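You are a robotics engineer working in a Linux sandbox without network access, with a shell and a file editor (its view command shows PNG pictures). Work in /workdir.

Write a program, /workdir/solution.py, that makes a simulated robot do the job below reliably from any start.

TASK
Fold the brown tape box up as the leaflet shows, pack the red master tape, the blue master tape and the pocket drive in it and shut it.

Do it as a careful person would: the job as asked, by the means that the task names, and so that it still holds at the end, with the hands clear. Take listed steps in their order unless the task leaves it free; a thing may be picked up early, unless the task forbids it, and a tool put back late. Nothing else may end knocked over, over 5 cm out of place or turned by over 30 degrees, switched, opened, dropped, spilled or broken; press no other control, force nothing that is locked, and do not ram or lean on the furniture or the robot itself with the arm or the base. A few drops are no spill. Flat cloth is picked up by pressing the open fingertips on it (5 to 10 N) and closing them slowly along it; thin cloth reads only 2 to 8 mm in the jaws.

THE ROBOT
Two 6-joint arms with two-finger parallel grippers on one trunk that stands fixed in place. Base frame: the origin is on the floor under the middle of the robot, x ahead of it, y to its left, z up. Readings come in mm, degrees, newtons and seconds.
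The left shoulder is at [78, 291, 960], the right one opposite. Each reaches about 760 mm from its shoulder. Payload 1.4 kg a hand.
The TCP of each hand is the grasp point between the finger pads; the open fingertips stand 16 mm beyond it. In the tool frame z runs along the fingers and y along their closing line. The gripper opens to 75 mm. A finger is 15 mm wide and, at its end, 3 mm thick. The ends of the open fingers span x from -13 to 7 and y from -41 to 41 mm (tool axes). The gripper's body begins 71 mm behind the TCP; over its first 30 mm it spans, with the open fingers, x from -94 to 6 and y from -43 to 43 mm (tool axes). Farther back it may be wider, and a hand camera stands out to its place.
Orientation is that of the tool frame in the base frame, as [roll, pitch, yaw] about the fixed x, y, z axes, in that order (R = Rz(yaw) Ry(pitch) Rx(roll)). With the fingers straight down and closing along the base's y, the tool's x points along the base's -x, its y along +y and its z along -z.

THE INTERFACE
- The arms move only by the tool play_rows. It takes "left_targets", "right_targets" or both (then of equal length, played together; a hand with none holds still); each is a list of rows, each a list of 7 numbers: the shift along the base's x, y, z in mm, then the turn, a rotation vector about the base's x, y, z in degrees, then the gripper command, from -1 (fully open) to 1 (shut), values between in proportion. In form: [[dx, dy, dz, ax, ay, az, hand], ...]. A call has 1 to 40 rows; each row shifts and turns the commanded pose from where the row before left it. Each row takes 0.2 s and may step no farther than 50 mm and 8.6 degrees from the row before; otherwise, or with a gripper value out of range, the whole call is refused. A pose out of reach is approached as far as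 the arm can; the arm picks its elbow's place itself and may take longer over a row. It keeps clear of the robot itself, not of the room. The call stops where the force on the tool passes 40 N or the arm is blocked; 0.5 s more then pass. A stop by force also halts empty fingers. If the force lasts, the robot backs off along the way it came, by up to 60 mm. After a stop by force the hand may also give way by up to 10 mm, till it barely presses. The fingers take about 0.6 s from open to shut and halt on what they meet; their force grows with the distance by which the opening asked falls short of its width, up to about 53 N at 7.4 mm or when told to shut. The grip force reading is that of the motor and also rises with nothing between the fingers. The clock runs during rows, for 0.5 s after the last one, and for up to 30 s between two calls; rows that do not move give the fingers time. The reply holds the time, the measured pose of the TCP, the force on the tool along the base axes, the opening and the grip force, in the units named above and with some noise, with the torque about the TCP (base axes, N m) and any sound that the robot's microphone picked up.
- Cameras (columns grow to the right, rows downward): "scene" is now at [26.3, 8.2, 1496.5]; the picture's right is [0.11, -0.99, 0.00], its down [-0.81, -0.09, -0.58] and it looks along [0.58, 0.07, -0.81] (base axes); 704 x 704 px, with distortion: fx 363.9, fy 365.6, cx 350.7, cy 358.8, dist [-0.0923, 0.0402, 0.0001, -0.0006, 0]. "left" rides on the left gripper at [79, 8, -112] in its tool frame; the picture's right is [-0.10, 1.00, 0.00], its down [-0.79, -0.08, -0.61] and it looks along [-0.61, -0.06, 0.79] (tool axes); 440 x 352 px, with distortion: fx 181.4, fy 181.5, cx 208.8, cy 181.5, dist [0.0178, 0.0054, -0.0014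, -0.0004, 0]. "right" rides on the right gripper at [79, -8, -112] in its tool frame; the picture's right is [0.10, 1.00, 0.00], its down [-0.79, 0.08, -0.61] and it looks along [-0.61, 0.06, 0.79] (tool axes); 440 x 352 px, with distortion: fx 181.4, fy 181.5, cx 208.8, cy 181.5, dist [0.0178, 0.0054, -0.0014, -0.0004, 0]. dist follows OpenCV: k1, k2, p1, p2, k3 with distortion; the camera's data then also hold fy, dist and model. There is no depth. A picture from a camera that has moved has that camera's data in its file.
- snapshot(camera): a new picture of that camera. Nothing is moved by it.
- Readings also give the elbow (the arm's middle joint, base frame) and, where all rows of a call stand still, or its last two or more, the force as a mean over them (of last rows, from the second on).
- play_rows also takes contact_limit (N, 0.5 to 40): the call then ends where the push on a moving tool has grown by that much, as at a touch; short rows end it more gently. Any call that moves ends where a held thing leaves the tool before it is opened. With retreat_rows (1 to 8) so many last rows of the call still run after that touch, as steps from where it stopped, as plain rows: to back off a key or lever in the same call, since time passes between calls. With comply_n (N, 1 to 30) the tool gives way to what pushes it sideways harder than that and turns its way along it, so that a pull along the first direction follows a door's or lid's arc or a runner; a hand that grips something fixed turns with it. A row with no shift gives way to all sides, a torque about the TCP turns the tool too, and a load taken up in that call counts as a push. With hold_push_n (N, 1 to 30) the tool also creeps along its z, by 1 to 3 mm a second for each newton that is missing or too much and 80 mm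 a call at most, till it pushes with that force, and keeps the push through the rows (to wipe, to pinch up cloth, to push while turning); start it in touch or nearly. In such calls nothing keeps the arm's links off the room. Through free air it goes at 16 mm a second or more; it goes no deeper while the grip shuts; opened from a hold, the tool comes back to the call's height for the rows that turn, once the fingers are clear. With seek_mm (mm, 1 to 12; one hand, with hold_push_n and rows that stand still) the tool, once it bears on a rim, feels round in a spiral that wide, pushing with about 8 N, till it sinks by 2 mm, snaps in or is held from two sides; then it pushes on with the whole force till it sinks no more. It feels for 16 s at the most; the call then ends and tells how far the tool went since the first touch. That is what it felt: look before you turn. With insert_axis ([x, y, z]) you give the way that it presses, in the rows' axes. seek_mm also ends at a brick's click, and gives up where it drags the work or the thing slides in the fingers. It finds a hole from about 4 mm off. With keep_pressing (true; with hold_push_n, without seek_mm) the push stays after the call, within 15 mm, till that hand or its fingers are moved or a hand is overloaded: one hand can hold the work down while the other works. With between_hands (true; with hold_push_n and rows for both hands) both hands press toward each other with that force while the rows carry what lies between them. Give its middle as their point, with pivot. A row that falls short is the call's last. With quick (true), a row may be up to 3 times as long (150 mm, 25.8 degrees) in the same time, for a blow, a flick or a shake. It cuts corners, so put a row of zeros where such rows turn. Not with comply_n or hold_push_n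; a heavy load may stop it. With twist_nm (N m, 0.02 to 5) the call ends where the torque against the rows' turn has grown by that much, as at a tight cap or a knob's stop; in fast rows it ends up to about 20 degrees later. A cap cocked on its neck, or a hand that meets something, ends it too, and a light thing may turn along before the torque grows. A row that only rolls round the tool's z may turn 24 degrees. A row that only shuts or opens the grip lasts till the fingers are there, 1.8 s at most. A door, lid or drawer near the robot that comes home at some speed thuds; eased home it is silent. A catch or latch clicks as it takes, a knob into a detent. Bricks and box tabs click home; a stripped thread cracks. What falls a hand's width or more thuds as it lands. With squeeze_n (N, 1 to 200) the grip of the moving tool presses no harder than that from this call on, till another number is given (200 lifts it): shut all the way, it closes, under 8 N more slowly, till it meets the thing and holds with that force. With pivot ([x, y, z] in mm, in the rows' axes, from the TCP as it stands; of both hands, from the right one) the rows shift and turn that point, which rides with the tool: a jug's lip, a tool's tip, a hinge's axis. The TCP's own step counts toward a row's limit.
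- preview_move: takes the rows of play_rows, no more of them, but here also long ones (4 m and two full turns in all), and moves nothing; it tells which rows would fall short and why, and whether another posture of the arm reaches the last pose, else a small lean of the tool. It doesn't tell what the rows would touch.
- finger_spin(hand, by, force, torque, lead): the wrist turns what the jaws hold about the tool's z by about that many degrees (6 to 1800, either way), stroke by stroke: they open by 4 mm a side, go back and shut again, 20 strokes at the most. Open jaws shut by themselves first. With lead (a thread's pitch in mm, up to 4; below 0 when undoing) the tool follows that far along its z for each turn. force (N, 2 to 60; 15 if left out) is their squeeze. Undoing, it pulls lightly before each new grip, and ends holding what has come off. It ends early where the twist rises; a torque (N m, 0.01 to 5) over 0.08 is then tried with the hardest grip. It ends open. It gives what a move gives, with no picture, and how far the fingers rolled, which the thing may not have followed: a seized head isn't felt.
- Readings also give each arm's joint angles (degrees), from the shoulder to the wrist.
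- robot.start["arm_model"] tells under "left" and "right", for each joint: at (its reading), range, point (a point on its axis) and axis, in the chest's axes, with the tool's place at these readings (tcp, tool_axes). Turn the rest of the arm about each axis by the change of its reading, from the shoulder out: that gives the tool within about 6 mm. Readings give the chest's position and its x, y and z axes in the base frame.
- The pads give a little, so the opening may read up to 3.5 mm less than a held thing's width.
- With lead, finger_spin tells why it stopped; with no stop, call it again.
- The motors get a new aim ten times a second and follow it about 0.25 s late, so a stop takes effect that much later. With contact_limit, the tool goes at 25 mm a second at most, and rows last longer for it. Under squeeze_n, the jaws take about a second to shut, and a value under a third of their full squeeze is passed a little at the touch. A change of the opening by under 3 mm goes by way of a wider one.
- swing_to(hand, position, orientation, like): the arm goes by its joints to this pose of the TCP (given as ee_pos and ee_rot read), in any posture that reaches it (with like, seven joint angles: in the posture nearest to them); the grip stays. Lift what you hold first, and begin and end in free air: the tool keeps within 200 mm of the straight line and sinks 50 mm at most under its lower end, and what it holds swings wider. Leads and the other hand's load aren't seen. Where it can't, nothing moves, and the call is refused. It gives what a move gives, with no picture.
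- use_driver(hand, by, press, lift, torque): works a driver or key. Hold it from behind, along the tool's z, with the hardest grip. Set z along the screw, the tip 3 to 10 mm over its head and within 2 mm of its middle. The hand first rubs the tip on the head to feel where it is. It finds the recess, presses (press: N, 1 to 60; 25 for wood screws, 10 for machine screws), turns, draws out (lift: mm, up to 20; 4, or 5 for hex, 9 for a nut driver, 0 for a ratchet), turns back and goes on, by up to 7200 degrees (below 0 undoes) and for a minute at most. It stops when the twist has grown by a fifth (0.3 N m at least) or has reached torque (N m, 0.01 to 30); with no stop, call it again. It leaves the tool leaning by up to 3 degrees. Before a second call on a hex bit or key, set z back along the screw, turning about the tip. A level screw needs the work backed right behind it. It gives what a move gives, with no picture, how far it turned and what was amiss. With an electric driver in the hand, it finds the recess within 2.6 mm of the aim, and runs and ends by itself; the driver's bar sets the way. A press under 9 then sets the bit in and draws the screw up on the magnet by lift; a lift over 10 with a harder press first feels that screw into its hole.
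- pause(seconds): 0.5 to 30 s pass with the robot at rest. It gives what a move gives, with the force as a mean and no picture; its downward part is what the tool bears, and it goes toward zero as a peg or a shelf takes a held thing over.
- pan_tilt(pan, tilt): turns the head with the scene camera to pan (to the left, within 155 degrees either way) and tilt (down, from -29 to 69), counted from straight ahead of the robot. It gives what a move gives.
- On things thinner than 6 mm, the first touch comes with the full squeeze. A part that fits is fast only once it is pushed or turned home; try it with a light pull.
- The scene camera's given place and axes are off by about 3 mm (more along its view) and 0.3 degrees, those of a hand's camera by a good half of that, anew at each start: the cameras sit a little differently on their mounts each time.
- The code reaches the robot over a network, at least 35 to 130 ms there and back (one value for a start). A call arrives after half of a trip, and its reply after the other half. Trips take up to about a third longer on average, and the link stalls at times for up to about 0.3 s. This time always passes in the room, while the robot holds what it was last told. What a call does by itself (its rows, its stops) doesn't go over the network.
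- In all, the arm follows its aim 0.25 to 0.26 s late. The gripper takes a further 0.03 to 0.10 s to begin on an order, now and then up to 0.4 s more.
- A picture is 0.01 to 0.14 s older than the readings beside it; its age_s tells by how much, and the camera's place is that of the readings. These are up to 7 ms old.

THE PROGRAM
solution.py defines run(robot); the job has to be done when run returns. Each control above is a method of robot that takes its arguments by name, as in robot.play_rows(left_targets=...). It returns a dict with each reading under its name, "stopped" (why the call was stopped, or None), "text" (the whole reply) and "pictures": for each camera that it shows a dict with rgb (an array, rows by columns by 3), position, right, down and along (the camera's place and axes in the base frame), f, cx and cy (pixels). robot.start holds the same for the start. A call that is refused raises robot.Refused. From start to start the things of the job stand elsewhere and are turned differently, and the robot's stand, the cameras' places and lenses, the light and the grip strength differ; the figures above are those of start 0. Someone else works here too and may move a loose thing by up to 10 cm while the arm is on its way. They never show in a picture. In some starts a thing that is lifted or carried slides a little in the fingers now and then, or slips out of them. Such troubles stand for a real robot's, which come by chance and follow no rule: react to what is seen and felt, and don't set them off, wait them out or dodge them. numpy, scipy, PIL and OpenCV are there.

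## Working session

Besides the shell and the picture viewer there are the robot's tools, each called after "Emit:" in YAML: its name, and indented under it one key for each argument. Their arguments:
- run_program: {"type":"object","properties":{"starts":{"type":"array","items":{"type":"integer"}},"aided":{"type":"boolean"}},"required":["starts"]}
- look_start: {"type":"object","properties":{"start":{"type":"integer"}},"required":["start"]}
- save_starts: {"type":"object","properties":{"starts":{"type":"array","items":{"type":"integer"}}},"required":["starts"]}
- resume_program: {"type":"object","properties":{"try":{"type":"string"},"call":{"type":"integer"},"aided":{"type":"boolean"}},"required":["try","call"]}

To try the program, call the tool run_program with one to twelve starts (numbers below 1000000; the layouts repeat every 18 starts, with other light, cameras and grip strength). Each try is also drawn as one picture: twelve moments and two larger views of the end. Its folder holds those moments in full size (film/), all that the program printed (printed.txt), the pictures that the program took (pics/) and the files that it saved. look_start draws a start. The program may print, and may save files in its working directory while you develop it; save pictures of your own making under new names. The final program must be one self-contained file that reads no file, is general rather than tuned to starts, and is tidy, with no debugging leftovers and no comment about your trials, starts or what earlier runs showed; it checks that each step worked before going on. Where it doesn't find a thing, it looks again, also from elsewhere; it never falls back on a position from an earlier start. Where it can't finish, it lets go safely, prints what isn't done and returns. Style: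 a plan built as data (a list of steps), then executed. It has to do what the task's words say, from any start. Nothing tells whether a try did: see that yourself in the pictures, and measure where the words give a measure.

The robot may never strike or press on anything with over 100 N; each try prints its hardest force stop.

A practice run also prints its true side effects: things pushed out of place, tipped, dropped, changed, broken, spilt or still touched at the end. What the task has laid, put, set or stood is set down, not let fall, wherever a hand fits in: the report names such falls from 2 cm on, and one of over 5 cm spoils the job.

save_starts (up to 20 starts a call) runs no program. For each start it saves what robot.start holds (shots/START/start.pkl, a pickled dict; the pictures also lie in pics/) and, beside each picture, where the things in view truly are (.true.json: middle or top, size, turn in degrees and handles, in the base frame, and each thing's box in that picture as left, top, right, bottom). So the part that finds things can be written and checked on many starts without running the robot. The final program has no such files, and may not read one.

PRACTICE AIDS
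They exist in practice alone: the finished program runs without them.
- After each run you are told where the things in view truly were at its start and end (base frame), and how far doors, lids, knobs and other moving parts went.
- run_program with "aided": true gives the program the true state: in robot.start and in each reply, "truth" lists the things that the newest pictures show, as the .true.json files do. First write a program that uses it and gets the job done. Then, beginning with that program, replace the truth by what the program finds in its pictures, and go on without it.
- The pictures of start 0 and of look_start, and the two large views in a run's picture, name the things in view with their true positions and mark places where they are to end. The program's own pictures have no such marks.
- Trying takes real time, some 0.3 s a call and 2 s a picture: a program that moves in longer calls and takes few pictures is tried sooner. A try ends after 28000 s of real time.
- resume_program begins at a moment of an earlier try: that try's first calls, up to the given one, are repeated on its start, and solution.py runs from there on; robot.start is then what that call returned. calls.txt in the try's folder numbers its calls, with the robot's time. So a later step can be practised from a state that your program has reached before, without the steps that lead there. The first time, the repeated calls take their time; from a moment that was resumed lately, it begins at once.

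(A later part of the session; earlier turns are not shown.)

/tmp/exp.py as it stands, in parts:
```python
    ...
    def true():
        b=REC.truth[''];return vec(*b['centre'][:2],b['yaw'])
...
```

```bash
cd /workdir; cat src/p5_job.py src/p6_fold.py
```

```text
# ---------------------------------------------------------------- what is known of the scene

class Job:
    """The robot, and where the box and the things are."""

    def __init__(self, robot):
        self.rig = Rig(robot)
        self.eyes = Eyes(self.rig)
        self.items, self.packed, self.desk_edge = {}, [], None

    @property
    def box(self):
        return self.eyes.box

    def overview(self, guesses=({},)):
        """Finds the box with the head's camera, the hands out of the way."""
        self.rig.park(*HANDS)
        for amount in (0.3, 1.0):
            view = self.eyes.take("scene")
            self.eyes.doubt(amount)
            found = self.eyes.locate(view, guesses)
            check(self, view, found, guesses, 'overview')  # DEV
            if found:
                return view
        raise Trouble("the box is not to be seen")

    def find_items(self):
        """Finds the things that are not yet packed."""
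        names = [name for name in ITEMS if name not in self.packed]
        view = self.overview()
        for name, (_, pose) in self.eyes.match(view, names, vec(500, -170), 380, 2.5, np.arange(0, 180, 6.0)).items():
            score, self.items[name] = self.eyes.refine(view, name, pose)
            check_item(self, view, name, score, self.items[name])  # DEV
            if score < 0.3:
                raise Trouble("the %s is not to be seen" % name)

    def look(self, camera, guesses=({},)):
        """Brings the box's pose and the arm's errors up to date with a camera's picture."""
        view = self.eyes.take(camera)
        for amount in (0.12, 1.0):
            self.eyes.doubt(amount)
            found = self.eyes.fit(view, guesses)
            check(self, view, found, guesses)  # DEV
            if found:
                return
        raise Trouble("the box is not where it was")

    def approach(self, hand, aim, guesses=({},), height=75.0, cameras=None):
        """Takes a hand to the goal that aim gives, and looks, until the box is seen where it was taken to be."""
        for _ in range(3):
            goal = aim()
            self.rig.travel(height, **{hand: goal})
            for camera in cameras or [hand]:
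                self.look(camera, guesses)
            if np.linalg.norm(aim().place - goal.place) < 15:
                return
        raise Trouble("the box does not keep still")

    def station(self, purpose):
        """The pose of the box at which the hands reach what they have to, with the box well on the desk."""
        edge = self.desk_edge
        near = max(310, edge + 16)
        return vec(*{"far side": (max(395, edge + 60), 140, 18),
                     "near side": (near + 80, 130, 22),
                     "walls": (max(402, edge + 60), 128, 12 if edge < 175 else 6 if edge < 275 else 0),
                     "far wing": (max(388, edge + 80), 20, 8),
                     "near wing": (near + 138, 5, 12),
                     "flap": (max(410, edge + 90), 10, 4),
                     "packing": (max(400, edge + 70), 15, 0)}[purpose])


def survey(job):
    """Finds the desk, the box and the things, and learns the arms' errors from the hands' views of the blank."""
    job.desk_edge = job.eyes.desk_edge(job.overview())
    say('desk', job.desk_edge)  # DEV
    for height, spin in ((140, 0), (100, 80)):
        job.rig.travel(**{hand: Goal(vec(340, y, TABLE + height), rz(-side_of(hand) * spin) @ DOWN, OPEN)
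                          for hand, y in (("left", 230), ("right", -70))})
        for hand in HANDS:
            job.look(hand)
    job.find_items()


# ---------------------------------------------------------------- pressing and sliding

def press_down(goal, force):
    """Sinks gently from above a goal and builds up a push."""
    return [goal.but(place=goal.place + 12 * Z, pace=16.0), goal.but(pace=6.0), goal.but(force=-force * Z, rows=4)]


def lift_off(rig, hand, height=30.0):
    goal = rig.goal[hand].eased()
    rig.go(hand, goal, goal.but(place=goal.place + 8 * Z, rows=1), goal.but(place=goal.place + height * Z, rows=1, pace=25.0))


def slide(rig, hand, goal, shift, push, grip):
    """Presses the fingertips on a flat thing and drags it along; grip is the share of the push that friction takes."""
    pulling = goal.but(force=push * (grip * unit(shift) - Z), rows=2)
    end = pulling.but(place=goal.place + shift, pace=12.0)
    rig.go(hand, *press_down(goal, push), pulling, end, end.but(rows=2))
    rig.go(hand, end.but(place=vec(*rig.where(hand, goal.point)[:2], goal.place[2]), force=-push * Z, rows=2))
    lift_off(rig, hand)


def hold_down(job, hand, y, push, lean):
    """Presses the shut fingertips on the box, the hand leaning away from the other one."""
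    goal = lambda height: Goal(job.box.at(0, y, height), job.box.axes @ rx(-side_of(hand) * lean) @ DOWN, 0)
    job.approach(hand, lambda: goal(70))
    job.rig.go(hand, *press_down(goal(1), push))


def bring_box(job, purpose, good=None):
    """Slides the box toward its pose for a purpose until it lies well."""
    pose = job.station(purpose)
    for _ in range(7):
        if good() if good else np.all(np.abs(job.eyes.pose - pose) < (9, 14, 3.5)):
            return
        if not shift_box(job, pose):
            drag_box(job, pose)
        say('  moved', REC.angles())  # DEV
    raise Trouble("the box would not slide into place")


def shift_box(job, pose):
    """Takes the box by a standing wall and slides it to a pose; says whether there was a wall within reach."""
    rig, eyes = job.rig, job.eyes

    def way(grip):
        _, x, y, spin = grip
        start = eyes.pose
        count = int(max(2, np.linalg.norm(pose[:2] - start[:2]) / 40, abs(pose[2] - start[2]) / 6))
        return [Goal(frame.at(x, y, 30), frame.axes @ rz(spin) @ DOWN, 0, pace=16.0)
                for frame in map(on_table, np.linspace(start, pose, count + 1))]
    grips = [("right", 0, -94, 0), ("left", 0, -94, 0)] * int(eyes.angle("inner wall") > 60)
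    grips += [(hand, side * 92, y, spin) for side, name in ((1, "far side"), (-1, "near side")) if eyes.angle(name) > 70
              for hand in HANDS for y in (30, 0, 55, -40) for spin in (-90, 90)]
    grip = next((grip for grip in grips if all(rig.reaches(grip[0], goal, 8) and goal.place[0] > 255 for goal in way(grip))), None)
    if grip is None:
        return False
    hand, over = grip[0], lambda: way(grip)[0].but(place=way(grip)[0].place + 45 * Z, opening=40)
    job.approach(hand, over)
    path = way(grip)
    rig.go(hand, over(), path[0].but(opening=40))
    rig.go(hand, path[0], path[0].but(rows=3), *path[1:], path[-1].but(rows=2))
    rig.go(hand, path[-1].but(opening=40, rows=2), path[-1].but(opening=40, place=path[-1].place + 45 * Z))
    eyes.moved(pose, 6.0)
    job.overview()
    return True


def drag_box(job, pose):
    """Presses on the base and drags the box some way toward a pose."""
    rig = job.rig

    def goal(height):
        spot = job.box.at(0, 55, height)
        outward = atan2d(*(spot - shoulder("left"))[1::-1])
        leaning = [Goal(spot, rz(outward) @ ry(-lean) @ rz(-90) @ DOWN, 0) for lean in (0, 10, 20, 30, 40)]
        return next((goal for goal in leaning if rig.reaches("left", goal, 25)), leaning[-1])
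    job.approach("left", lambda: goal(70))
    shift = on_table(pose).at(0, 55) - job.box.at(0, 55)
    slide(rig, "left", goal(1), shift * min(1.0, 130 / np.linalg.norm(shift)), 7.0, 0.55)
    job.eyes.moved(spread=30.0)
    job.overview()


# ---------------------------------------------------------------- folding panels up

PUSH, SEAT, STEEP = 20.0, 13.0, 52.0
FIRST_STROKE = (12.0, 18.0, 9.0)
PINCHES = {"far side": ((91.5, 10, 0), 51.5, -90), "near side": ((-91.5, -10, 180), 51.5, -90),
           "far wing": ((86.5, 255, 0), 43.5, -90), "near wing": ((-86.5, 255, 180), 43.5, -90),
           "flap": ((-20, 331, 90), 40.0, 0)}


class Pinch:
    """Folds a panel with one hand: one fingertip presses the card inside the crease, the other takes the panel's edge."""

    def __init__(self, job, crease):
        self.job, self.rig, self.hand, self.crease = job, job.rig, "left", crease
        self.spot, self.span, self.spin = PINCHES[crease]

    def goal(self, inset, tilt, width, order, push=0.0, inward=0.0, outer=0.0, height=0.0, box=None, **timing):
        """The inner fingertip stands inset from the crease; the hand leans inward by tilt."""
        box = box or self.job.box
        frame, upright = box.child(*self.spot), box.axes @ rz(self.spin) @ DOWN
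        out, along = frame.axes[:, 0], frame.axes[:, 1]
        tips = [fingertip(side * np.sign(upright[:, 1] @ out), width) for side in (-1, 1)]
        return Goal(frame.at(-inset, 0, height), turn(-tilt * along) @ upright, order, tips[0],
                    [(tips[0], -push * Z - inward * out), (tips[1], -outer * Z)], **timing)

    def lookout(self, angle):
        """From where the hand's camera tells best how steep the panel stands."""
        return self.goal(15 if angle < STEEP else 60, 0, OPEN, OPEN, height=72)

    def lean(self, box):
        """How far the hand can lean in a stroke with the box at a place; 0 if it cannot work there."""
        can = lambda inset, tilt, width, push: self.rig.exerts(self.hand, self.goal(inset, tilt, width, width, push, box=box))
        if not all(can(inset, -3, OPEN, push) for inset in (19, 50) for push in (0, PUSH)):
            return 0.0
        return next((tilt for tilt in np.arange(53, 26, -2.0) if can(21, tilt, 50, 12)), 0.0)

    def well_placed(self):
        job = self.job
        on_desk = job.box.child(*self.spot).origin[0] > job.desk_edge + 4
        return on_desk and self.lean(job.box) >= max(27, self.lean(on_table(job.station(self.crease))) - 6)

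    def width_for(self, inset, bend, tilt):
        """The opening at which the outer finger holds the panel at an angle, by its edge or, farther on, by its face."""
        if bend <= 90 + tilt:
            return self.span * cosd(bend - tilt) + inset * cosd(tilt) + 1.5 * sind(bend - 2 * tilt)
        return (inset * sind(bend) + 1.5 * cosd(bend) + 1.5) / sind(bend - tilt)

    def stroke(self, angle, final):
        """Bends a panel on from the angle at which it stands; gives the angles at which it may stand afterwards."""
        inset = min(60.0, OPEN - 5 - self.span * cosd(angle) - 7 * np.clip((angle - 15) / 30, 0, 1))
        seat, tilt = self.goal(inset, -3, OPEN, OPEN), self.lean(self.job.box)
        self.rig.go(self.hand, seat.but(place=seat.place + 72 * Z), seat.but(place=seat.place + 9 * Z, pace=16.0), seat.but(pace=5.0),
                    self.goal(inset, -3, OPEN, OPEN, SEAT, outer=4.0 * (angle < 8), rows=3), squeeze=200)
        if angle < STEEP:
            outcomes = self.lift(angle, inset, tilt)
        else:
            tilt = min(tilt, 35.0)
            outcomes = self.press_over(angle, inset, tilt, final)
        self.leave(inset, tilt)
        return outcomes

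    def lift(self, angle, inset, tilt):
        """Squeezes a low panel's edge lightly and raises it by leaning the hand; the jaws follow it as it comes up."""
        rig, hand, way = self.rig, self.hand, []
        squeeze, push, pace = FIRST_STROKE if angle < 10 else (10.0, 18.0, 9.0)
        order = max(6.0, self.width_for(inset, 148, tilt))
        shut = self.goal(inset, -3, inset + self.span * cosd(angle), order, SEAT, 1, 3.0 * (angle < 8))
        rig.goal[hand] = rig.goal[hand].but(opening=order)
        rig.go(hand, shut.but(rows=3), shut.but(rows=1), squeeze=11)
        w0 = rig.width(hand)  # DEV
        for lean in np.linspace(-3, tilt, 2 + int(tilt / 8)):
            bend = lean + np.degrees(np.arcsin(min(0.96, sind(angle) + inset / self.span * sind(lean))))
            way.append(self.goal(inset, lean, self.width_for(inset, bend, lean), order, np.interp(lean, (10, 40), (push, 12)), 1, pace=pace))
        rig.go(hand, way[0].but(rows=2), *way[1:], way[-1].but(rows=3), squeeze=squeeze)
        held = rig.width(hand) > order + 6
        if held or angle > 20:
            rig.go(hand, way[-1].but(rows=10))
        say('  lift from %.0f tilt %.0f: w %.0f>%.0f' % (angle, tilt, w0, rig.width(hand)), REC.angles())  # DEV
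        if rig.width(hand) > order + 6:
            bend = tilt + max(10, np.degrees(np.arccos(min(1, (rig.width(hand) + 4) / self.span))))
            return 0.6 * (bend - 13) + vec(0, -8, 8)
        return vec(angle + 4, angle + 14, 72) if angle > 15 else vec(angle + 4, angle + 14)

    def press_over(self, angle, inset, tilt, final):
        """Pushes a steep panel far over with the outer finger and holds it there for a while."""
        rig, hand, way = self.rig, self.hand, []
        for bend in np.r_[np.linspace(angle + 10, 75 + tilt, 5), np.linspace(90 + tilt, final, 4)]:
            lean = np.clip(bend - 65, 0, tilt)
            width = min(OPEN, self.width_for(inset, bend, lean))
            way.append(self.goal(inset, lean, width, width - 1, PUSH, 3, pace=12.0))
        rig.go(hand, *way, way[-1].but(rows=24))
        say('  over from %.0f w %.0f/%.0f' % (angle, rig.width(hand), way[-1].opening), REC.angles())  # DEV
        return vec(max(angle, 82), angle, 95)

    def leave(self, inset, tilt):
        """Opens the jaws as the hand comes upright, so that the panel springs back freely."""
        width = self.rig.width(self.hand)
        self.rig.goal[self.hand] = self.goal(inset, tilt, width, width, -0.8 * self.rig.goal[self.hand].force[2])
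        self.rig.go(self.hand, self.goal(inset, tilt / 2, OPEN, OPEN, 6.0, rows=4, pace=16.0),
                    self.goal(inset, 0, OPEN, OPEN, rows=2, pace=16.0), self.goal(inset, -3, OPEN, OPEN, height=9),
                    self.goal(inset, -3, OPEN, OPEN, height=72), squeeze=200)


def fold_panel(job, crease, target, final):
    """Bends a panel over, stroke by stroke and in the end to final degrees, until it stays at an angle when let go."""
    pinch, eyes = Pinch(job, crease), job.eyes
    outcomes, full_strokes = [max(0.0, eyes.angle(crease))], 0
    for _ in range(24):
        if not pinch.well_placed():
            bring_box(job, crease, pinch.well_placed)
        job.approach(pinch.hand, lambda: pinch.lookout(outcomes[0]), [{crease: angle} for angle in outcomes], cameras=("scene", pinch.hand))
        angle = max(0.0, eyes.angle(crease))
        if angle >= target - 3 * max(0, full_strokes - 1):
            return
        outcomes = [angle]
        if pinch.well_placed():
            try:
                outcomes = pinch.stroke(angle, final + 4 * min(2, full_strokes))
                full_strokes += angle >= STEEP
            except Stopped as error:
                say('  stopped', str(error)[20:70], REC.angles())  # DEV
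                outcomes = np.arange(angle, 90, 12.0)
            eyes.moved()
    raise Trouble("the %s does not stay up" % crease)


def fold_ears(job):
    bring_box(job, "walls")
    hold_down(job, "right", -190, 12, 42)
    for end, which in ((1, "back"), (-1, "front")):
        for side, where in ((1, "far"), (-1, "near")):
            fold_ear(job, "%s %s ear" % (where, which), side, end)
    lift_off(job.rig, "right", 50)


def fold_ear(job, crease, side, end, target=146.0):
    """Grips an ear and turns it round its crease; side and end are the signs of its x and y."""
    rig, hand = job.rig, "left"
    sense, arm = side * end, 46.0 if side > 0 else 28.0

    def goal(angle, opening, height=28.0):
        place = vec(side * 92, end * 93.5, height) + rz(sense * angle) @ Y * end * arm
        return Goal(job.box.at(*place), job.box.axes @ rz(sense * (angle - 90)) @ DOWN, opening, pace=16.0)
    start = job.eyes.angle(crease) - 4
    if start > 60:
        return
    first = next((angle for angle in np.arange(start, 90, 3.0) if rig.reaches(hand, goal(angle, 0))), None)
    if first is None:
        raise Trouble("the %s is out of reach" % crease)
    wide = min(OPEN, 36 + first - start)
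    job.approach(hand, lambda: goal(first, wide, 72))
    rig.go(hand, goal(first, wide, 72), goal(first, wide))
    rig.go(hand, goal(first, 0).but(rows=3), *[goal(angle, 0) for angle in np.linspace(first, target, 15)], goal(target, 0).but(rows=14))
    say('  ear %.0f' % first, rig.width(hand), REC.angles())  # DEV
    rig.go(hand, *[goal(angle, 0) for angle in np.linspace(target, 88, 5)[1:]], goal(84, 26).but(rows=2), goal(84, 26, 72).but(pace=25.0))
    job.eyes.folded(crease, 83, 5.0)
    job.eyes.moved(spread=2.0)


# ---------------------------------------------------------------- the front wall

FLEX = 0.3      # mm that a fingertip gives way for each newton, unseen by the readings


def follow(job, hand, goals, gain=0.15, most=8.0, sideways=1.0):
    """Goes through goals one call at a time and adds force where the hand lags behind."""
    rig, extra = job.rig, np.zeros(3)
    for goal in goals:
        for _ in range(3):
            rig.go(hand, goal.but(force=goal.force + extra))
            lag = (goal.place + FLEX * (goal.force + extra) - rig.where(hand, goal.point)) * vec(sideways, sideways, 1)
            tell(job, hand, 'f%s' % (job.box.axes.T @ extra)[1:].round())  # DEV
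            extra = np.clip(extra + gain * lag, -most, most)
            if np.linalg.norm(lag) < 7:
                break


FRONT_LOCKED = {"front wall": 90, "wall top": 90, "inner wall": 90, "near front ear": 90, "far front ear": 90}
FRONT_SPRUNG = {"front wall": 50, "wall top": 30, "inner wall": 48}


def fold_front(job):
    """Stands the front wall up and rolls the inner wall down over the ears until its tabs lock."""
    rig, eyes = job.rig, job.eyes
    if eyes.angle("front wall") > 75:
        return
    bring_box(job, "walls")
    flat = eyes.angle("front wall") < 20
    if flat:
        raise_front(job)
    hold_square(job)
    try:
        (stand_front if flat else catch_front)(job)
        roll_front(job)
        rig.go("left", rig.goal["left"].but(opening=OPEN, rows=2))
        lift_off(rig, "left", 70)
    finally:
        eyes.moved()
        job.overview([FRONT_LOCKED, FRONT_SPRUNG])
    if eyes.angle("front wall") < 75:
        raise Trouble("the inner wall did not lock")


def hold_square(job):
    """One left fingertip holds the base down while the other finger holds the near side upright, as a stop for the front wall."""
    def goal(height, width, push=0.0, **timing):
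        axes = job.box.axes @ rx(-18) @ rz(-90) @ DOWN
        inner = fingertip(np.sign(axes[:, 1] @ job.box.axes[:, 0]), width)
        return Goal(job.box.at(-35, 45, height), axes, width, inner, [(inner, -push * Z)], **timing)
    job.approach("left", lambda: goal(72, OPEN))
    job.rig.go("left", goal(72, OPEN), goal(12, OPEN, pace=16.0), goal(1, OPEN, pace=6.0), goal(1, OPEN, 20, rows=4), goal(1, 56, 20, rows=5))


def raise_front(job):
    """The left hand lifts the box by an ear so that the right one gets under the inner wall."""
    rig = job.rig
    grip = lambda height, opening, roll=0: Goal(job.box.at(-64, -95.5, height), job.box.axes @ ry(roll) @ DOWN, opening)
    under = lambda y, z: Goal(job.box.at(-10, y, z), job.box.axes @ rx(52) @ DOWN, 0, pace=16.0)
    job.approach("right", lambda: under(-222, 60))
    job.approach("left", lambda: grip(72, 36))
    rig.move(left=[grip(28, 36), grip(28, 0).but(rows=3), grip(56, 0, 9).but(pace=10.0)], right=[under(-222, 6)])
    tell(job, 'left', 'lifted')  # DEV
    rig.go("right", under(-188, 6))
    tell(job, 'right', 'under')  # DEV
    rig.go("left", grip(44, 0, 5).but(pace=8.0), grip(44, 30, 5).but(rows=2), grip(84, 30))
    job.eyes.folded("front wall", 4, 5.0)
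    job.eyes.moved()


def pushing_front(job, wall, direction, lean, width, force, lever=40.0, slant=0.0):
    """The inner fingertip on the inner wall, which points along direction, with the front wall at the angle wall."""
    along = lambda angle: vec(0, -cosd(angle), sind(angle))
    point = fingertip(1, width + 3)
    place = vec(-10, -97, 1.5) + 51 * along(wall) + 2.5 * along(wall + min(90, 1.5 * (direction - wall))) + lever * along(direction)
    return Goal(job.box.at(*(place - 3 * along(direction + 90))), job.box.axes @ rx(lean) @ DOWN, width, point,
                [(point, force * job.box.axes @ along(direction + 90 + slant))], pace=12.0)


def stand_front(job):
    """Raises the front wall, with the inner wall, from beneath."""
    job.rig.go("right", *[pushing_front(job, angle, angle, lean, width, 3, 38) for angle, lean, width in
                          ((8, 52, 0), (20, 52, 0), (32, 48, 0), (44, 42, 0), (56, 35, 10), (68, 35, 30), (80, 35, 50), (92, 35, 62))])
    tell(job, 'right', 'up')  # DEV
    follow(job, "right", [pushing_front(job, 90, 115, 30, 62, 6.5, 42), pushing_front(job, 90, 135, 24, 62, 6.5, 42, 10)], sideways=0.5)


def catch_front(job):
    """Pushes a front wall that has sprung back upright again."""
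    wall = job.eyes.angle("front wall")
    direction = wall + job.eyes.angle("wall top") + job.eyes.angle("inner wall")
    first = pushing_front(job, wall, direction - 25, 30, 62, 0, 36)
    job.approach("right", lambda: first.but(place=first.place + 30 * Z), height=100.0)
    job.rig.go("right", first)
    follow(job, "right", [pushing_front(job, wall + (90 - wall) * share, direction + (150 - direction) * share, 30 - 10 * share, 62, 6.5, 36)
                          for share in (0.0, 0.35, 0.7, 1.0)], sideways=0.5)


def roll_front(job):
    """Presses the inner wall over and down, then shuts the jaws on both walls."""
    rig, box = job.rig, job.box
    follow(job, "right", [pushing_front(job, 90, direction, lean, width, 7, lever, slant) for direction, lean, width, lever, slant in
                          ((155, 18, 62, 40, 20), (172, 12, 60, 38, 8), (188, 9, 54, 36, -8))], sideways=0.5)

    def closing(width, height, push, lean):
        outer, inner = fingertip(-1, width), fingertip(1, width)
        return Goal(box.at(-10, -99, height), box.axes @ rx(lean) @ DOWN, width, outer, [(inner, -push * Z), (outer, 2 * box.axes @ Y)], pace=8.0)
    follow(job, "right", [closing(*stage) for stage in ((44, 40, 8, 8), (35, 36, 11, 6), (28, 28, 11, 3), (20, 20, 7, 0))], sideways=0.0)
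    shut = closing(9, 17, 3, 0).but(opening=0)
    rig.go("right", shut.but(rows=3), shut.but(rows=5))
    tell(job, 'right', 'shut')  # DEV
    rig.go("right", closing(9, 17, 14, 0).but(opening=0, rows=4), shut.but(rows=3))
    tell(job, 'right', 'down')  # DEV
    loose = shut.eased().about(TIP).but(opening=26)
    rig.go("right", loose, loose.but(place=loose.place + 70 * Z, pace=25.0, rows=1))
    tell(job, 'right', 'off')  # DEV
```

```bash
cd /workdir; cat src/p7_items.py src/p8_lid.py src/p9_plan.py src/zz_dev.py; cat dev/lib.py; ls dev runs
```

```text
# ---------------------------------------------------------------- the things to pack

GRIP_HEIGHT = 6.0
SPARE_SPOTS = [vec(x, y) for x in range(300, 470, 20) for y in range(-230, -500, -20)]


def grasp_of(job, name):
    """The grasp of a thing from above that the right hand can take, if any."""
    x, y, yaw = job.items[name]
    grasps = [Goal(vec(x, y, TABLE + GRIP_HEIGHT), rz(wrap(yaw, 180) + spin) @ DOWN, OPEN) for spin in (0, -180, 180)]
    return next((goal for goal in grasps if x > 265 and job.rig.reaches("right", goal, 8)), None)


def spare_spot(job, name):
    """A free place on the desk, well within the right hand's reach."""
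    others = [pose[:2] for other, pose in job.items.items() if other != name and other not in job.packed]

    def merit(spot):
        room = min([np.linalg.norm(spot - other) for other in others] + [125, 50 + gap_to_box(job, spot)])
        return room - 0.08 * np.linalg.norm(spot - job.items[name][:2])
    return max((spot for spot in SPARE_SPOTS if spot[0] > job.desk_edge + 65), key=merit)


def gap_to_box(job, spot):
    """How far a spot lies outside the flat blank's bounds."""
    x, y, _ = job.box.local(vec(*spot[:2], TABLE))
    return np.hypot(max(abs(x) - 143, 0), max(-208 - y, y - 371, 0))


def in_the_way(job, name):
    x, y, _ = job.items[name]
    return gap_to_box(job, (x, y)) < 62 or (y > -175 and abs(x - job.station("walls")[0]) < 215)


def sight(job, name, goal):
    """Hovers over a thing and looks; says whether it lies where it was taken to be."""
    job.rig.travel(right=goal.but(place=vec(*goal.place[:2], TABLE + 75)))
    view, expected = job.eyes.take("right"), job.items[name]
    score, pose = job.eyes.refine(view, name, expected, 32.0)
    check_item(job, view, name, score, pose)  # DEV
    if score < 0.33:
        job.find_items()
        return False
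    job.items[name] = pose
    return np.linalg.norm(pose[:2] - expected[:2]) < 20


def drag_item(job, name):
    """Presses a fingertip on a thing that is too far or too near to be grasped and draws it toward a free place."""
    def touch():
        spot = vec(*job.items[name][:2], TABLE + THICK)
        if spot[0] < 300:
            return Goal(spot, ry(12) @ DOWN, 0)
        outward = atan2d(*(spot - shoulder("right"))[1::-1])
        leaning = [Goal(spot, rz(outward) @ ry(-lean) @ rz(90) @ DOWN, 0) for lean in range(0, 51, 5)]
        return next((goal for goal in leaning if job.rig.reaches("right", goal, 15)), leaning[-1])
    if sight(job, name, touch().but(opening=OPEN)):
        shift = vec(*(spare_spot(job, name) - job.items[name][:2]), 0)
        job.rig.go("right", touch().but(place=touch().place + 35 * Z, rows=3))
        slide(job.rig, "right", touch(), shift * min(1.0, 240 / np.linalg.norm(shift)), 6.0, 0.3)
        job.find_items()


def pick_up(job, name):
    """Grasps a thing and lifts it a little; says whether that was done."""
    rig, grasp = job.rig, grasp_of(job, name)
    if grasp is None:
        drag_item(job, name)
        return False
    grasp = sight(job, name, grasp) and grasp_of(job, name)
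    if not grasp:
        return False
    rig.go("right", grasp.but(place=grasp.place + 30 * Z), grasp.but(pace=10.0), grasp.but(rows=1))
    shut = grasp.but(opening=0)
    rig.go("right", shut, shut.but(rows=4))
    tell(job, 'right', 'grasp')  # DEV
    if abs(rig.width("right") - ITEMS[name][1] + 1) > 5:
        rig.go("right", grasp.but(rows=3), grasp.but(place=grasp.place + 40 * Z))
        job.find_items()
        return False
    rig.carrying = True
    rig.go("right", shut.but(place=grasp.place + 24 * Z, pace=10.0))
    return True


def set_down(job, name, goal):
    rig, loose = job.rig, goal.but(opening=ITEMS[name][1] + 7)
    rig.go("right", goal.but(place=goal.place + 10 * Z, pace=14.0), goal.but(pace=6.0), goal.but(force=-1.0 * Z, rows=2))
    tell(job, 'right', 'put')  # DEV
    rig.carrying = False
    rig.go("right", loose.but(rows=3), loose.but(place=goal.place + 66 * Z, pace=14.0))


def clear_desk(job):
    """Puts the things that lie on the blank, or where it will be worked on, aside."""
    for _ in range(12):
        names = [name for name in ITEMS if in_the_way(job, name)]
        if not names:
            return
        name = min(names, key=lambda name: job.items[name][0])
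        if pick_up(job, name):
            goal = Goal(vec(*spare_spot(job, name), TABLE + GRIP_HEIGHT), DOWN, 0)
            job.rig.travel(30.0, right=goal.but(place=goal.place + 24 * Z))
            set_down(job, name, goal)
            job.find_items()
    raise Trouble("the things could not be put aside")


def pack(job, name, x, y, spin):
    """Lays a thing at its place in the box."""
    bring_box(job, "packing")
    job.find_items()
    if not any(pick_up(job, name) for _ in range(8)):
        raise Trouble("the %s could not be picked up" % name)
    put = lambda height: Goal(job.box.at(x, y, height), job.box.axes @ rz(spin) @ DOWN, 0)
    job.approach("right", lambda: put(74), height=74.0)
    job.rig.go("right", put(74))
    set_down(job, name, put(CARD + GRIP_HEIGHT))
    job.packed.append(name)
    job.eyes.moved(spread=2.0)


# ---------------------------------------------------------------- the lid

def shut_lid(job):
    rig = job.rig
    bring_box(job, "packing")
    hold = lambda height: Goal(job.box.at(0, -94, height), job.box.axes @ rx(40) @ DOWN, 0)
    job.approach("right", lambda: hold(90))
    rig.go("right", *press_down(hold(54), 7))

    def by_flap(angle, opening, height=20.0):
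        return Goal(job.box.at(*(vec(-20, 96, 1.5) + rx(angle) @ vec(0, 232, height))), job.box.axes @ rx(angle + 8) @ DOWN, opening, pace=20.0)
    job.approach("left", lambda: by_flap(0, 30, 65))
    box = job.box
    rig.go("left", by_flap(0, 30), by_flap(0, 0).but(rows=3), *[by_flap(angle, 0) for angle in (10, 20, 30, 42)], by_flap(42, 0).but(rows=12))
    tell(job, 'left', 'flap up')  # DEV
    rig.go("left", *[by_flap(angle, 0) for angle in (30, 18)], by_flap(18, 30).but(rows=2), by_flap(18, 30, 65))
    tell(job, 'left', 'flap off')  # DEV

    def pushing(hinge, lever, angle, lean, force, gap=0.0):
        along, normal = vec(0, cosd(angle), sind(angle)), vec(0, -sind(angle), cosd(angle))
        return Goal(box.at(*(vec(-10, *hinge) + lever * along - (4 + gap) * normal)), box.axes @ rx(-lean) @ DOWN, 0, TIP,
                    [(TIP, force * box.axes @ normal)], pace=25.0)
    low, top = (96, 1.5), (96, 52.5)
    rig.go("left", pushing(low, 270, 28, 50, 0), pushing(low, 265, 7, 60, 0), pushing(low, 205, 8, 60, 0))
    tell(job, 'left', 'under')  # DEV
    rig.go("left", *[pushing(low, 205, angle, lean, 1) for angle, lean in ((20, 60), (35, 60), (50, 55), (65, 50), (80, 45), (92, 40))])
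    tell(job, 'left', 'up')  # DEV
    rig.go("left", *[pushing(top, 155, angle, lean, 1.5) for angle, lean in ((105, 35), (120, 30), (135, 22))])
    tell(job, 'left', '135'); REC.snapshot(camera='scene')  # DEV
    lift_off(rig, "right", 15)
    rig.go("right", hold(80).but(place=box.at(0, -160, 80)))
    for angle in (150, 160, 167, 174, 180):
        rig.go("left", pushing(top, 155, angle, (180 - angle) / 2, 2))
        tell(job, 'left', 'down')  # DEV
    for force in (6, 12, 20):
        rig.go("left", pushing(top, 155, 180, 0, force).but(rows=4))
        tell(job, 'left', 'press')  # DEV
    REC.snapshot(camera='right')  # DEV
    lift_off(rig, "left", 60)
    tell(job, 'left', 'off')  # DEV
    for crease in ("back wall", "lid"):
        job.eyes.folded(crease, 90, 2.0)
    job.overview()


# ---------------------------------------------------------------- the plan

PLAN = [
    ("find the box and the things", survey),
    ("put the things aside", clear_desk),
    ("fold up the far side", fold_panel, "far side", 79, 150),
    ("fold up the near side", fold_panel, "near side", 79, 150),
    ("fold in the ears", fold_ears),
    ("roll and lock the front wall", fold_front),
    ("fold up the far wing", fold_panel, "far wing", 88, 158),
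    ("fold up the near wing", fold_panel, "near wing", 88, 158),
    ("fold up the flap", fold_panel, "flap", 96, 164),
    ("pack the pocket drive", pack, "pocket drive", 0, 46, 0),
    ("pack the red tape", pack, "red tape", 36, -32, 90),
    ("pack the blue tape", pack, "blue tape", -36, -32, 90),
    ("shut the lid", shut_lid),
]
ATTEMPTS = 3


def attempt(job, action, arguments):
    """Does one step; after a trouble it clears the hands, looks anew and tries again. Gives the last trouble, if any."""
    trouble = None
    for _ in range(ATTEMPTS):
        try:
            if trouble:
                job.rig.back_off()
                job.overview()
            action(job, *arguments)
            return None
        except (Trouble, job.rig.robot.Refused) as error:
            trouble = error
            print("trouble:", error)
            say('TROUBLE', str(error)[:150], REC.angles())  # DEV
    return trouble


def run(robot):
    job = Job(robot)
    globals()['JOB'] = job  # DEV
    for index, (title, action, *arguments) in enumerate(PLAN):
        say('=====', title, 't=%.0f' % job.rig.reading['time'], REC.angles())  # DEV
        trouble = attempt(job, action, arguments)
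        if trouble and GO_ON: continue  # DEV
        if trouble:
            job.rig.back_off()
            print("Not done: %s (%s)." % ("; ".join(step[0] for step in PLAN[index:]), trouble))
            return
    print("The box is folded, packed and shut.")


# ================================================================ DEV
import pickle, time, os, glob, traceback
np.set_printoptions(suppress=True, precision=1, linewidth=220)
CAL={'left':vec(0.04,0.14,0.42,2.73,0.65,1.93,0.03,0.23,0.31,22.4,.6,2.7),'right':vec(-0.15,-0.11,-0.79,1.62,0.16,1.13,0.03,0.25,0.72,8.9,.4,2.1)}
NAMES={'right side':'far side','left side':'near side','right front ear':'far front ear','left front ear':'near front ear','right back ear':'far back ear','left back ear':'near back ear','right lid wing':'far wing','left lid wing':'near wing','lid flap':'flap'}
SHORT={'far side':'fS','near side':'nS','far front ear':'fFE','near front ear':'nFE','far back ear':'fBE','near back ear':'nBE','far wing':'fW','near wing':'nW','flap':'fl','front wall':'FW','wall top':'WT','inner wall':'IW','back wall':'BW','lid':'lid'}
class Rec:
    def __init__(s,r,n0=0):
        s._r=r; s.start=r.start; s.Refused=r.Refused; s.n0=n0; s.log=[('start',{},{k:v for k,v in r.start.items() if k!='pictures'})]; s.f=open('log.txt','w'); s.truth={}; s.told={}; s.views=[]; s.items=[]; s.fresh=set(); s.see(r.start)
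    def see(s,o):
        T=o.get('truth') or []
        if T: s.fresh=set(); s.items=[t for t in T if 'box' not in t['name']] or s.items
        for t in T:
            n=t['name'].replace('brown tape box','').strip(); n=NAMES.get(n,n); s.truth[n]=t; s.fresh.add(n)
    def __getattr__(s,n):
        def f(**k):
            t0=time.time(); o=getattr(s._r,n)(**k); o['wall']=time.time()-t0; s.log.append((n,k,{a:b for a,b in o.items() if a!='pictures'})); s.see(o); return o
        return f
    def n(s): return s.n0+len(s.log)-1
    def p(s,*a): print('#%d'%s.n(),*a,file=s.f,flush=True)
    def save(s): s.p('wall %.0f'%sum(l[2].get('wall',0) for l in s.log),'sim',max(l[2].get('time') or 0 for l in s.log)); pickle.dump(s.log,open('log.pkl','wb')); DRY or pickle.dump(s.views,open('views.pkl','wb'))
    def angles(s):
        b=s.truth.get('')
        if not b or 'centre' not in b: return ''
        
        t='box(%d,%d,%d)%d/%d '%(*b['centre'][:2],b['centre'][2]-751,b['yaw'],b['tilt']);old,s.lastbox=s.__dict__.get('lastbox'),t
        return (t if t!=old else '')+' '.join('%s=%.0f'%(SHORT[k],t['now']) for k,t in s.truth.items() if k in s.fresh and s.news(k,t))
    def news(s,k,t):
        if abs(t.get('now',0)-s.told.get(k,0))<1.5: return False
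        s.told[k]=t.get('now',0);return True
REC=None
try: RUN=int(os.path.basename(os.getcwd())[:3]);START=int(os.getcwd().split('start')[-1])
except ValueError: RUN=START=0
def say(*a): REC.p(*a)
def tell(job,hand,tag='',frame=None):
    rig=job.rig;f=frame or job.box;g=rig.goal[hand]
    say(tag,hand[0],'want',f.local(g.place).round().astype(int),'is',f.local(rig.where(hand,g.point)).round().astype(int),'F',(f.axes.T@rig.force(hand)).round().astype(int),'w%.0f'%rig.width(hand),REC.angles(),[l[:60] for l in rig.reading['text'].split('\n') if not l.startswith(('left','right','time','chest','head','stop'))] or '')
DRY=False;GO_ON=False;OVERRIDE=False;STOP=99
def keep(job,view,**k):
    if not DRY: REC.views.append(dict(n=REC.n(),cam=view.camera,pic=view.picture,joints=view.joints,openings=view.openings,laden=view.laden,state=job.eyes.state.copy(),cov=job.eyes.covariance.astype('f'),truth={n:t['now'] if 'now' in t else (t.get('centre'),t.get('yaw')) for n,t in REC.truth.items()},items=REC.items,**k))
def check(job,view,found,guesses,tag=''):
    tag=tag or next(iter(guesses[0]),'');E=job.eyes;keep(job,view,found=found,tag=tag,guesses=guesses,prior=job.eyes.before);b=REC.truth.get('');L=getattr(E,'last',((0,0),0,0));txt=''
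    if b:
        d=E.pose-vec(*b['centre'][:2],b['yaw']);bad={n:t['now'] for n,t in REC.truth.items() if 'now' in t and n in REC.fresh and abs(E.angle(n)-t['now'])>(3 if n==tag else 9)}
        txt='d%s '%d+' '.join('%s:%.0f/%.0f'%(SHORT[n],E.angle(n),a) for n,a in bad.items())
        if OVERRIDE:
            for n,a in bad.items():
                if abs(E.angle(n)-a)>6 and (n!=tag or OVERRIDE>1): E.folded(n,a,2.)
            if OVERRIDE>1 and np.abs(d).max()>10: E.state[:3]-=d
    if (tag in CREASES and view.camera!='scene' and (not b or tag in bad)) or not found or (b and (set(bad)-{tag} or np.abs(d).max()>9)) or min(L[0])<.6: say('look',view.camera[0],'' if found else 'FAILED',tag,'%.0f'%E.angle(tag) if tag in CREASES else '','%.2f %.2f s%.0f n%d'%(*L[0],L[1],L[2]),txt)
def check_item(job,view,name,score,pose):
    keep(job,view,item=name,score=score,pose=pose);T=[t for t in REC.items if ('drive' in t['name'])==('drive' in name)];e=''
    if T: t=min(T,key=lambda t:np.hypot(*(pose[:2]-t['centre'][:2])));e=np.r_[pose[:2]-t['centre'][:2],wrap(pose[2]-t['yaw'],180)]
    if view.camera!='scene' or score<.48 or (T and np.abs(e).max()>11): say('item',view.camera[0],name,'%.2f'%score,pose.round(),e)
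def safe(f):
    def g(*a,**k):
        try: f(*a,**k)
        except Exception: say('HOOK',traceback.format_exc()[-200:])
    return g
check,check_item,tell=safe(check),safe(check_item),safe(tell)
real_run=run
def run(robot):
    global REC
    REC=Rec(robot);del PLAN[STOP:]
    try: real_run(REC)
    except Exception: say(traceback.format_exc()[-900:])
    finally: say('END',REC.angles());REC.save()
_doubt=Eyes.doubt
def doubt(self,amount): _doubt(self,amount);self.before=(self.state.copy(),self.covariance.astype('f'))
Eyes.doubt=doubt
import pickle,glob,time,json,sys
for f in ('p1_core','p2_rig','p3_box','p4_eyes'): exec(compile(open(f'/workdir/src/{f}.py').read(),f,'exec'))
np.set_printoptions(suppress=True,precision=1,linewidth=200)
class FakeRig(Rig):
    def __init__(s): s.errors={}
    def laden(s,h): return False
def truebox(T):
    b=[t for t in T if t['name']=='brown tape box'];return vec(*b[0]['centre'][:2],b[0]['yaw']) if b else None
def draw(E,v,k=1.5,angles=None):
    im=cv2.resize(((v.rgb/255.)**.7*255).astype('uint8'),None,fx=k,fy=k,interpolation=cv2.INTER_CUBIC);o=E.outline(v,angles)
    for u,s in zip(o.at,o.support()): cv2.circle(im,tuple(((u+.5)*k-.5).round().astype(int)),1,(0,255,0) if s>.5 else (255,0,0),-1)
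    cs,_=cv2.findContours(cv2.resize(E.hidden(v),None,fx=k,fy=k),cv2.RETR_LIST,cv2.CHAIN_APPROX_NONE);cv2.drawContours(im,cs,-1,(0,120,255),1)
    return im[::-1,::-1] if v.camera!='scene' else im[int(200*k):int(552*k),int(110*k):int(550*k)]
def sheet(ims,n=4,f='/workdir/pics/a.png'):
    ims=list(ims)+[ims[0]*0]*(-len(ims)%n);cv2.imwrite(f,np.vstack([np.hstack(ims[i:i+n]) for i in range(0,len(ims),n)])[:,:,::-1])
def shot(s):
    st=pickle.load(open(f'/workdir/shots/{s}/start.pkl','rb'));T=json.load(open(glob.glob(f'/workdir/shots/{s}/**/*scene*.true.json',recursive=True)[0]))
    rig=FakeRig();E=Eyes(rig);rig.reading=st
    return E,View('scene',st['pictures']['scene'],rig),T['things']
def trueitems(T):
    return [t for t in T if 'tape' in t['name'] and 'box' not in t['name'] or 'drive' in t['name']]
def itemerr(T,name,p):
    t=min([t for t in trueitems(T) if ('drive' in t['name'])==('drive' in name)] or [dict(centre=[0,0],yaw=0)],key=lambda t:np.hypot(*(p[:2]-t['centre'][:2])))
    return np.r_[p[:2]-t['centre'][:2],wrap(p[2]-t['yaw'],180)]
def drawitem(E,v,im,n,p,k=1,col=(0,255,0)):
    c=on_table(p).world(np.array([(x*ITEMS[n][0]/2,y*ITEMS[n][1]/2,16) for x,y in((1,1),(1,-1),(-1,-1),(-1,1))]))
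    cv2.polylines(im,[np.round((v.pixels(E.camera(v).local(c))+.5)*k-.5).astype(np.int32)],True,col,1)
def replay(d):
    rig=FakeRig();E=Eyes(rig);rig.reading={**{h+'_joint angles':np.insert(d['joints'][h],2,0) for h in HANDS},**{h+'_grip_width':d['openings'][h] for h in HANDS}}
    v=View(d['cam'],d['pic'],rig);v.laden=d['laden'];E.state[:]=d['state'];E.covariance=d['cov'].astype(float);return E,v
def trueangles(E,d): return np.array([d['truth'].get(n,E.angle(n)) for n in CREASES],float)
def views(r,s): return pickle.load(open(glob.glob('/workdir/runs/%03d_start%d'%(r,s))[0]+'/views.pkl','rb'))
dev:
ba.py
cam.py
common.py
core.py
d1.py
dry.py
e1.py
e10.py
e11.py
e12.py
e2.py
e3.py
e4.py
e5.py
e6.py
e7.py
e8.py
e9.py
exp_sweep.py
f1.py
f2.py
f3.py
f4.py
fitk.py
flatfit.py
hv.py
kin.py
lag.py
last.sh
lib.py
lib0.py
lib1.py
mk.sh
model.py
mont.py
old_skills.py
rig0.py
t.py

runs:
002_start17
003_start17
004_start14
005_start14
006_start14
007_start14
008_start14
009_start14
010_start14
011_start14
012_start14
013_start14
014_start14
015_start14
016_start14
017_start14
018_start14
019_start14
020_start14
021_start14
022_start14
023_start14
024_start14
025_start0
025_start1
025_start14
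025_start2
026_start14
027_start14
028_start14
029_start14
030_start14
031_start14
032_start14
033_start14
034_start14
035_start14
036_start14
037_start14
038_start14
039_start14
040_start0
040_start13
040_start15
040_start17
040_start2
040_start5
040_start8
040_start9
041_start12
041_start14
041_start17
041_start5
042_start14
042_start17
042_start5
043_start12
043_start14
043_start16
044_start12
044_start14
044_start16
045_start12
046_start12
046_start14
046_start4
047_start22
047_start4
047_start40
048_start22
048_start4
048_start40
049_start0
049_start12
049_start17
049_start4
```

```bash
cd /workdir; for s in 4 12 0; do echo "--- $s"; awk '/roll and lock/,/fold up the far wing/' runs/049_start$s/log.txt | cut -c1-170 | head -48; done; ls runs/049_start4 runs/049_start4/film
```

```text
--- 4
#170 ===== roll and lock the front wall t=356 box(393,124,1)7/0 nS=83 nFE=82
#177 lifted l want [-64 -96  56] is [-63 -95  56] F [-2  1 -1] w2 box(391,120,20)7/9 nFE=90 
#178 under r want [ -10 -188    6] is [ -10 -190    3] F [ 0 -1 -1] w0 box(386,124,20)9/9 nFE=88 
#187 up r want [-10 -97  93] is [ -6 -90 101] F [-1 -1 -1] w62 box(385,127,0)9/0 nS=88 nFE=90 FW=89 WT=7 IW=6 fS=82 fFE=90 
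#188 f[0. 0.] r want [-10 -80  94] is [ -6 -72  95] F [-1 -4  1] w62 WT=18 IW=13 fFE=92 
#189 f[-0. -0.] r want [-10 -67  85] is [ -7 -61  85] F [-2 -1  4] w62 WT=36 fFE=94 
#190 f[0. 0.] r want [-10 -60  72] is [ -7 -56  69] F [1 1 5] w63 WT=55 fFE=98 
#191 f[-0.  0.] r want [-10 -57  61] is [ -7 -57  52] F [1 2 4] w60 FW=83 WT=87 fS=88 fFE=89 
#192 f[-0.  1.] r want [-10 -58  50] is [ -8 -58  48] F [0 0 5] w54 nS=90 WT=92 
#193 f[0. 0.] r want [-10 -99  40] is [  -7 -101   37] F [ 0 -2  6] w45 WT=90 IW=21 
#194 f[0. 0.] r want [-10 -99  36] is [-10 -98  23] F [1 0 4] w36 FW=88 IW=46 
#195 f[0. 1.] r want [-10 -99  36] is [-11 -98  21] F [-1 -1  3] w36 WT=95 IW=44 
#196 f[0. 3.] r want [-10 -99  36] is [-11 -98  21] F [0 0 2] w36  
#197 f[0. 5.] r want [-10 -99  28] is [-10 -97  21] F [-1 -2  4] w28 IW=53 fS=90 
#198 f[0. 6.] r want [-10 -99  20] is [-10 -96  22] F [ 1 -2  2] w21 IW=64 
#199 shut r want [-10 -99  17] is [-10 -92  21] F [ 1 -2  5] w16 FW=90 WT=79 IW=88 
#200 down r want [-10 -99  17] is [-10 -96  20] F [ 1 -2  6] w9 nS=88 WT=71 IW=109 fS=88 
#201 off r want [-10 -94  87] is [-10 -96  85] F [-4 -3  0] w26  
#206 ===== fold up the far wing t=410 box(386,128,0)9/0 
--- 12
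#174 ===== roll and lock the front wall t=352 nFE=83 nS=83
#181 lifted l want [-64 -95  56] is [-63 -93  53] F [-2  1  0] w2 box(400,123,19)6/8 nFE=90 
#186 TROUBLE a move was stopped: stopped in row 3 (right hand): the force on the tool passed its limit at 40 N (the readings are from after the stop); the commande box(39
#198 lifted l want [-64 -96  56] is [-62 -93  56] F [-1  1 -1] w2 box(399,122,19)6/8 nFE=90 
#203 TROUBLE a move was stopped: stopped in row 3 (right hand): the force on the tool passed its limit at 40 N (the readings are from after the stop); the commande box(39
#203 ===== fold up the far wing t=395 
--- 0
#321 ===== roll and lock the front wall t=617 box(401,128,1)0/0 nFE=82 nS=81
#328 lifted l want [-64 -96  56] is [-63 -95  53] F [-3  2 -1] w2 box(401,127,19)0/8 nFE=90 
#333 TROUBLE a move was stopped: stopped in row 3 (right hand): the force on the tool passed its limit at 40 N (the readings are from after the stop); the commande box(40
#345 lifted l want [-64 -96  56] is [-62 -93  55] F [-3  2  0] w2 box(399,126,19)0/8 nFE=90 
#346 under r want [ -10 -188    6] is [  -7 -193    9] F [-1 -3  4] w0  
#350 look l    0.63 0.82 s1 n98 d[  7.8 -12.1   1.6] 
#352 up r want [-10 -97  93] is [ -8 -92 100] F [-2 -4  1] w62 box(397,133,0)0/0 nFE=94 FW=91 WT=10 IW=8 fFE=93 fS=79 
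#353 f[0. 0.] r want [-10 -80  94] is [-10 -75  94] F [-2 -6  1] w62 nFE=115 FW=93 WT=26 IW=13 fFE=107 
#354 f[-0. -0.] r want [-10 -67  85] is [ -9 -65  81] F [ 0 -2  4] w62 WT=50 
#355 f[0. 0.] r want [-10 -60  72] is [ -9 -64  72] F [ 0 -1  7] w62 nFE=110 WT=61 fFE=110 fS=82 
#356 f[ 0. -0.] r want [-10 -57  61] is [ -9 -62  69] F [ 0 -3  9] w60 nS=83 IW=20 
#357 f[ 1. -2.] r want [-10 -57  61] is [ -9 -62  68] F [-2 -4 11] w59 IW=22 
#358 f[ 1. -3.] r want [-10 -57  61] is [ -9 -62  67] F [ 2 -2 11] w59 IW=24 fS=83 
#359 f[ 1. -5.] r want [-10 -58  50] is [ -9 -62  63] F [ 0 -6 14] w54 nS=85 FW=92 IW=28 fS=85 
#360 f[ 2. -7.] r want [-10 -58  50] is [ -9 -62  62] F [-2 -5 17] w54 IW=30 
#361 f[ 2. -8.] r want [-10 -58  50] is [ -9 -62  61] F [ 1 -4 17] w54  
#362 f[0. 0.] r want [-10 -99  40] is [  -9 -106   56] F [-4 -8 13] w43 nS=86 WT=62 IW=33 
#363 f[ 0. -3.] r want [-10 -99  40] is [  -9 -107   55] F [ 1 -4 15] w43 fS=87 
#364 f[ 0. -5.] r want [-10 -99  40] is [  -9 -107   54] F [ 1 -3 16] w44 IW=35 
#365 f[ 0. -8.] r want [-10 -99  36] is [  -8 -102   51] F [-1 -4 23] w37 nFE=108 WT=51 IW=54 fFE=108 
#366 f[ 0. -8.] r want [-10 -99  36] is [  -8 -102   51] F [ 0 -4 22] w36 IW=56 
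#367 f[ 0. -8.] r want [-10 -99  36] is [  -8 -103   51] F [ 0 -4 22] w36 nS=88 IW=58 fS=88 
#368 f[ 0. -8.] r want [-10 -99  28] is [ -11 -104   11] F [-1 -3 14] w28 box(397,134,0)0/0 nFE=90 FW=88 WT=83 IW=76 fFE=90 
#369 f[ 0. -6.] r want [-10 -99  28] is [ -11 -104   12] F [-1 -2 13] w28  
#370 f[ 0. -5.] r want [-10 -99  28] is [ -11 -104   12] F [ 0 -2 10] w28  
#371 f[ 0. -3.] r want [-10 -99  20] is [ -10 -102   14] F [-2 -6  6] w22 FW=90 IW=83 
#372 shut r want [-10 -99  17] is [ -10 -102   15] F [ 0 -2  2] w8 box(398,134,0)0/0 WT=70 IW=110 
#373 down r want [-10 -99  17] is [ -10 -102   15] F [-5 -7  1] w8  
#374 off r want [-10 -94  87] is [ -8 -96  84] F [ 0 -1 -1] w26 nFE=83 nS=82 FW=52 WT=45 IW=62 fFE=83 fS=81 
#379 TROUBLE the inner wall did not lock 
#379 ===== fold up the far wing t=699 
runs/049_start4:
calls.txt
film.png
log.pkl
log.txt
printed.txt
solution.pyls: cannot access 'runs/049_start4/film': No such file or directory
```

```bash
cd /workdir; ls shots/0 shots/0/pics start0/pics; python3 - <<'E'
import json,glob
f=glob.glob('/workdir/shots/0/**/*scene*.true.json',recursive=True)[0]
T=json.load(open(f))
print(T.keys())
for t in T['things']: print(json.dumps(t)[:420])
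E
```

```text
shots/0:
pics
start.pkl

shots/0/pics:
000_left.json
000_left.png
000_left.true.json
000_right.json
000_right.png
000_right.true.json
000_scene.json
000_scene.png
000_scene.true.json

start0/pics:
000_left.json
000_left.png
000_right.json
000_right.png
000_scene.json
000_scene.png
dict_keys(['time_s', 'things'])
{"name": "brown tape box", "centre": [473.0, 196.0, 751.0], "size": [183.0, 193.0, 3.0], "yaw": -17.0, "tilt": 0, "foot_top_z": [750.0, 753.0], "box": [246, 351, 347, 431]}
{"name": "master tape", "centre": [380.0, -229.0, 758.0], "size": [80.0, 58.0, 16.0], "yaw": -100.0, "tilt": 0, "foot_top_z": [750.0, 766.0], "box": [455, 419, 495, 455]}
{"name": "brown tape box inside", "top": [474.0, 197.0, 753.0], "size": [156.0, 156.0], "yaw": -17.0}
{"name": "master tape", "centre": [735.0, -81.0, 758.0], "size": [80.0, 58.0, 16.0], "yaw": -60.0, "tilt": 0, "foot_top_z": [750.0, 766.0], "box": [394, 299, 430, 325]}
{"name": "pocket drive", "centre": [519.0, -97.0, 758.0], "size": [96.0, 50.0, 16.0], "yaw": 22.0, "tilt": 0, "foot_top_z": [750.0, 766.0], "box": [400, 359, 434, 398]}
{"name": "brown tape box left front ear", "centre": [325.0, 113.0, 751.0], "handles": [[328.0, 89.0, 751.0]], "moves": "turns", "axis": [-0.95, 0.3, 0.0], "pivot": [333.0, 142.0, 751.0], "now": -0.0, "shut_open": [90.0, 0.0], "box": [301, 431, 335, 457]}
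{"name": "brown tape box left side", "centre": [361.0, 230.0, 751.0], "moves": "turns", "axis": [0.3, 0.95, 0.0], "pivot": [386.0, 223.0, 751.0], "now": 0.0, "shut_open": [90.0, 0.0], "box": [243, 401, 311, 450]}
{"name": "brown tape box front wall", "centre": [437.0, 79.0, 751.0], "moves": "turns", "axis": [-0.95, 0.3, 0.0], "pivot": [444.0, 103.0, 751.0], "now": -0.0, "shut_open": [90.0, 0.0], "box": [313, 368, 366, 440]}
{"name": "brown tape box wall top", "centre": [428.0, 51.0, 751.0], "moves": "turns", "axis": [-0.95, 0.3, 0.0], "pivot": [429.0, 55.0, 751.0], "now": 0.0, "shut_open": [90.0, 0.0], "box": [334, 376, 368, 440]}
{"name": "brown tape box inner wall", "centre": [420.0, 24.0, 751.0], "handles": [[415.0, 8.0, 751.0]], "moves": "turns", "axis": [-0.95, 0.3, 0.0], "pivot": [427.0, 48.0, 751.0], "now": 0.0, "shut_open": [90.0, 0.0], "box": [337, 377, 386, 447]}
{"name": "brown tape box left back ear", "centre": [398.0, 347.0, 751.0], "handles": [[414.0, 365.0, 751.0]], "moves": "turns", "axis": [0.95, -0.3, 0.0], "pivot": [388.0, 320.0, 751.0], "now": 0.0, "shut_open": [90.0, 0.0], "box": [212, 392, 235, 414]}
{"name": "brown tape box back wall", "centre": [509.0, 312.0, 751.0], "moves": "turns", "axis": [0.95, -0.3, 0.0], "pivot": [502.0, 288.0, 751.0], "now": -0.0, "shut_open": [90.0, 0.0], "box": [222, 378, 241, 397]}
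{"name": "brown tape box right front ear", "centre": [548.0, 44.0, 751.0], "handles": [[537.0, 23.0, 751.0]], "moves": "turns", "axis": [-0.95, 0.3, 0.0], "pivot": [558.0, 72.0, 751.0], "now": -0.0, "shut_open": [90.0, 0.0], "box": [346, 353, 374, 375]}
{"name": "brown tape box right side", "centre": [585.0, 161.0, 751.0], "moves": "turns", "axis": [-0.3, -0.95, 0.0], "pivot": [560.0, 168.0, 751.0], "now": 0.0, "shut_open": [90.0, 0.0], "box": [301, 342, 353, 367]}
{"name": "brown tape box left lid wing", "centre": [443.0, 459.0, 751.0], "handles": [[432.0, 475.0, 751.0]], "moves": "turns", "axis": [0.3, 0.95, 0.0], "pivot": [461.0, 450.0, 751.0], "now": 0.0, "shut_open": [90.0, 0.0], "box": [162, 365, 222, 396]}
{"name": "brown tape box right back ear", "centre": [621.0, 277.0, 751.0], "handles": [[623.0, 299.0, 751.0]], "moves": "turns", "axis": [0.95, -0.3, 0.0], "pivot": [613.0, 250.0, 751.0], "now": 0.0, "shut_open": [90.0, 0.0]}
```

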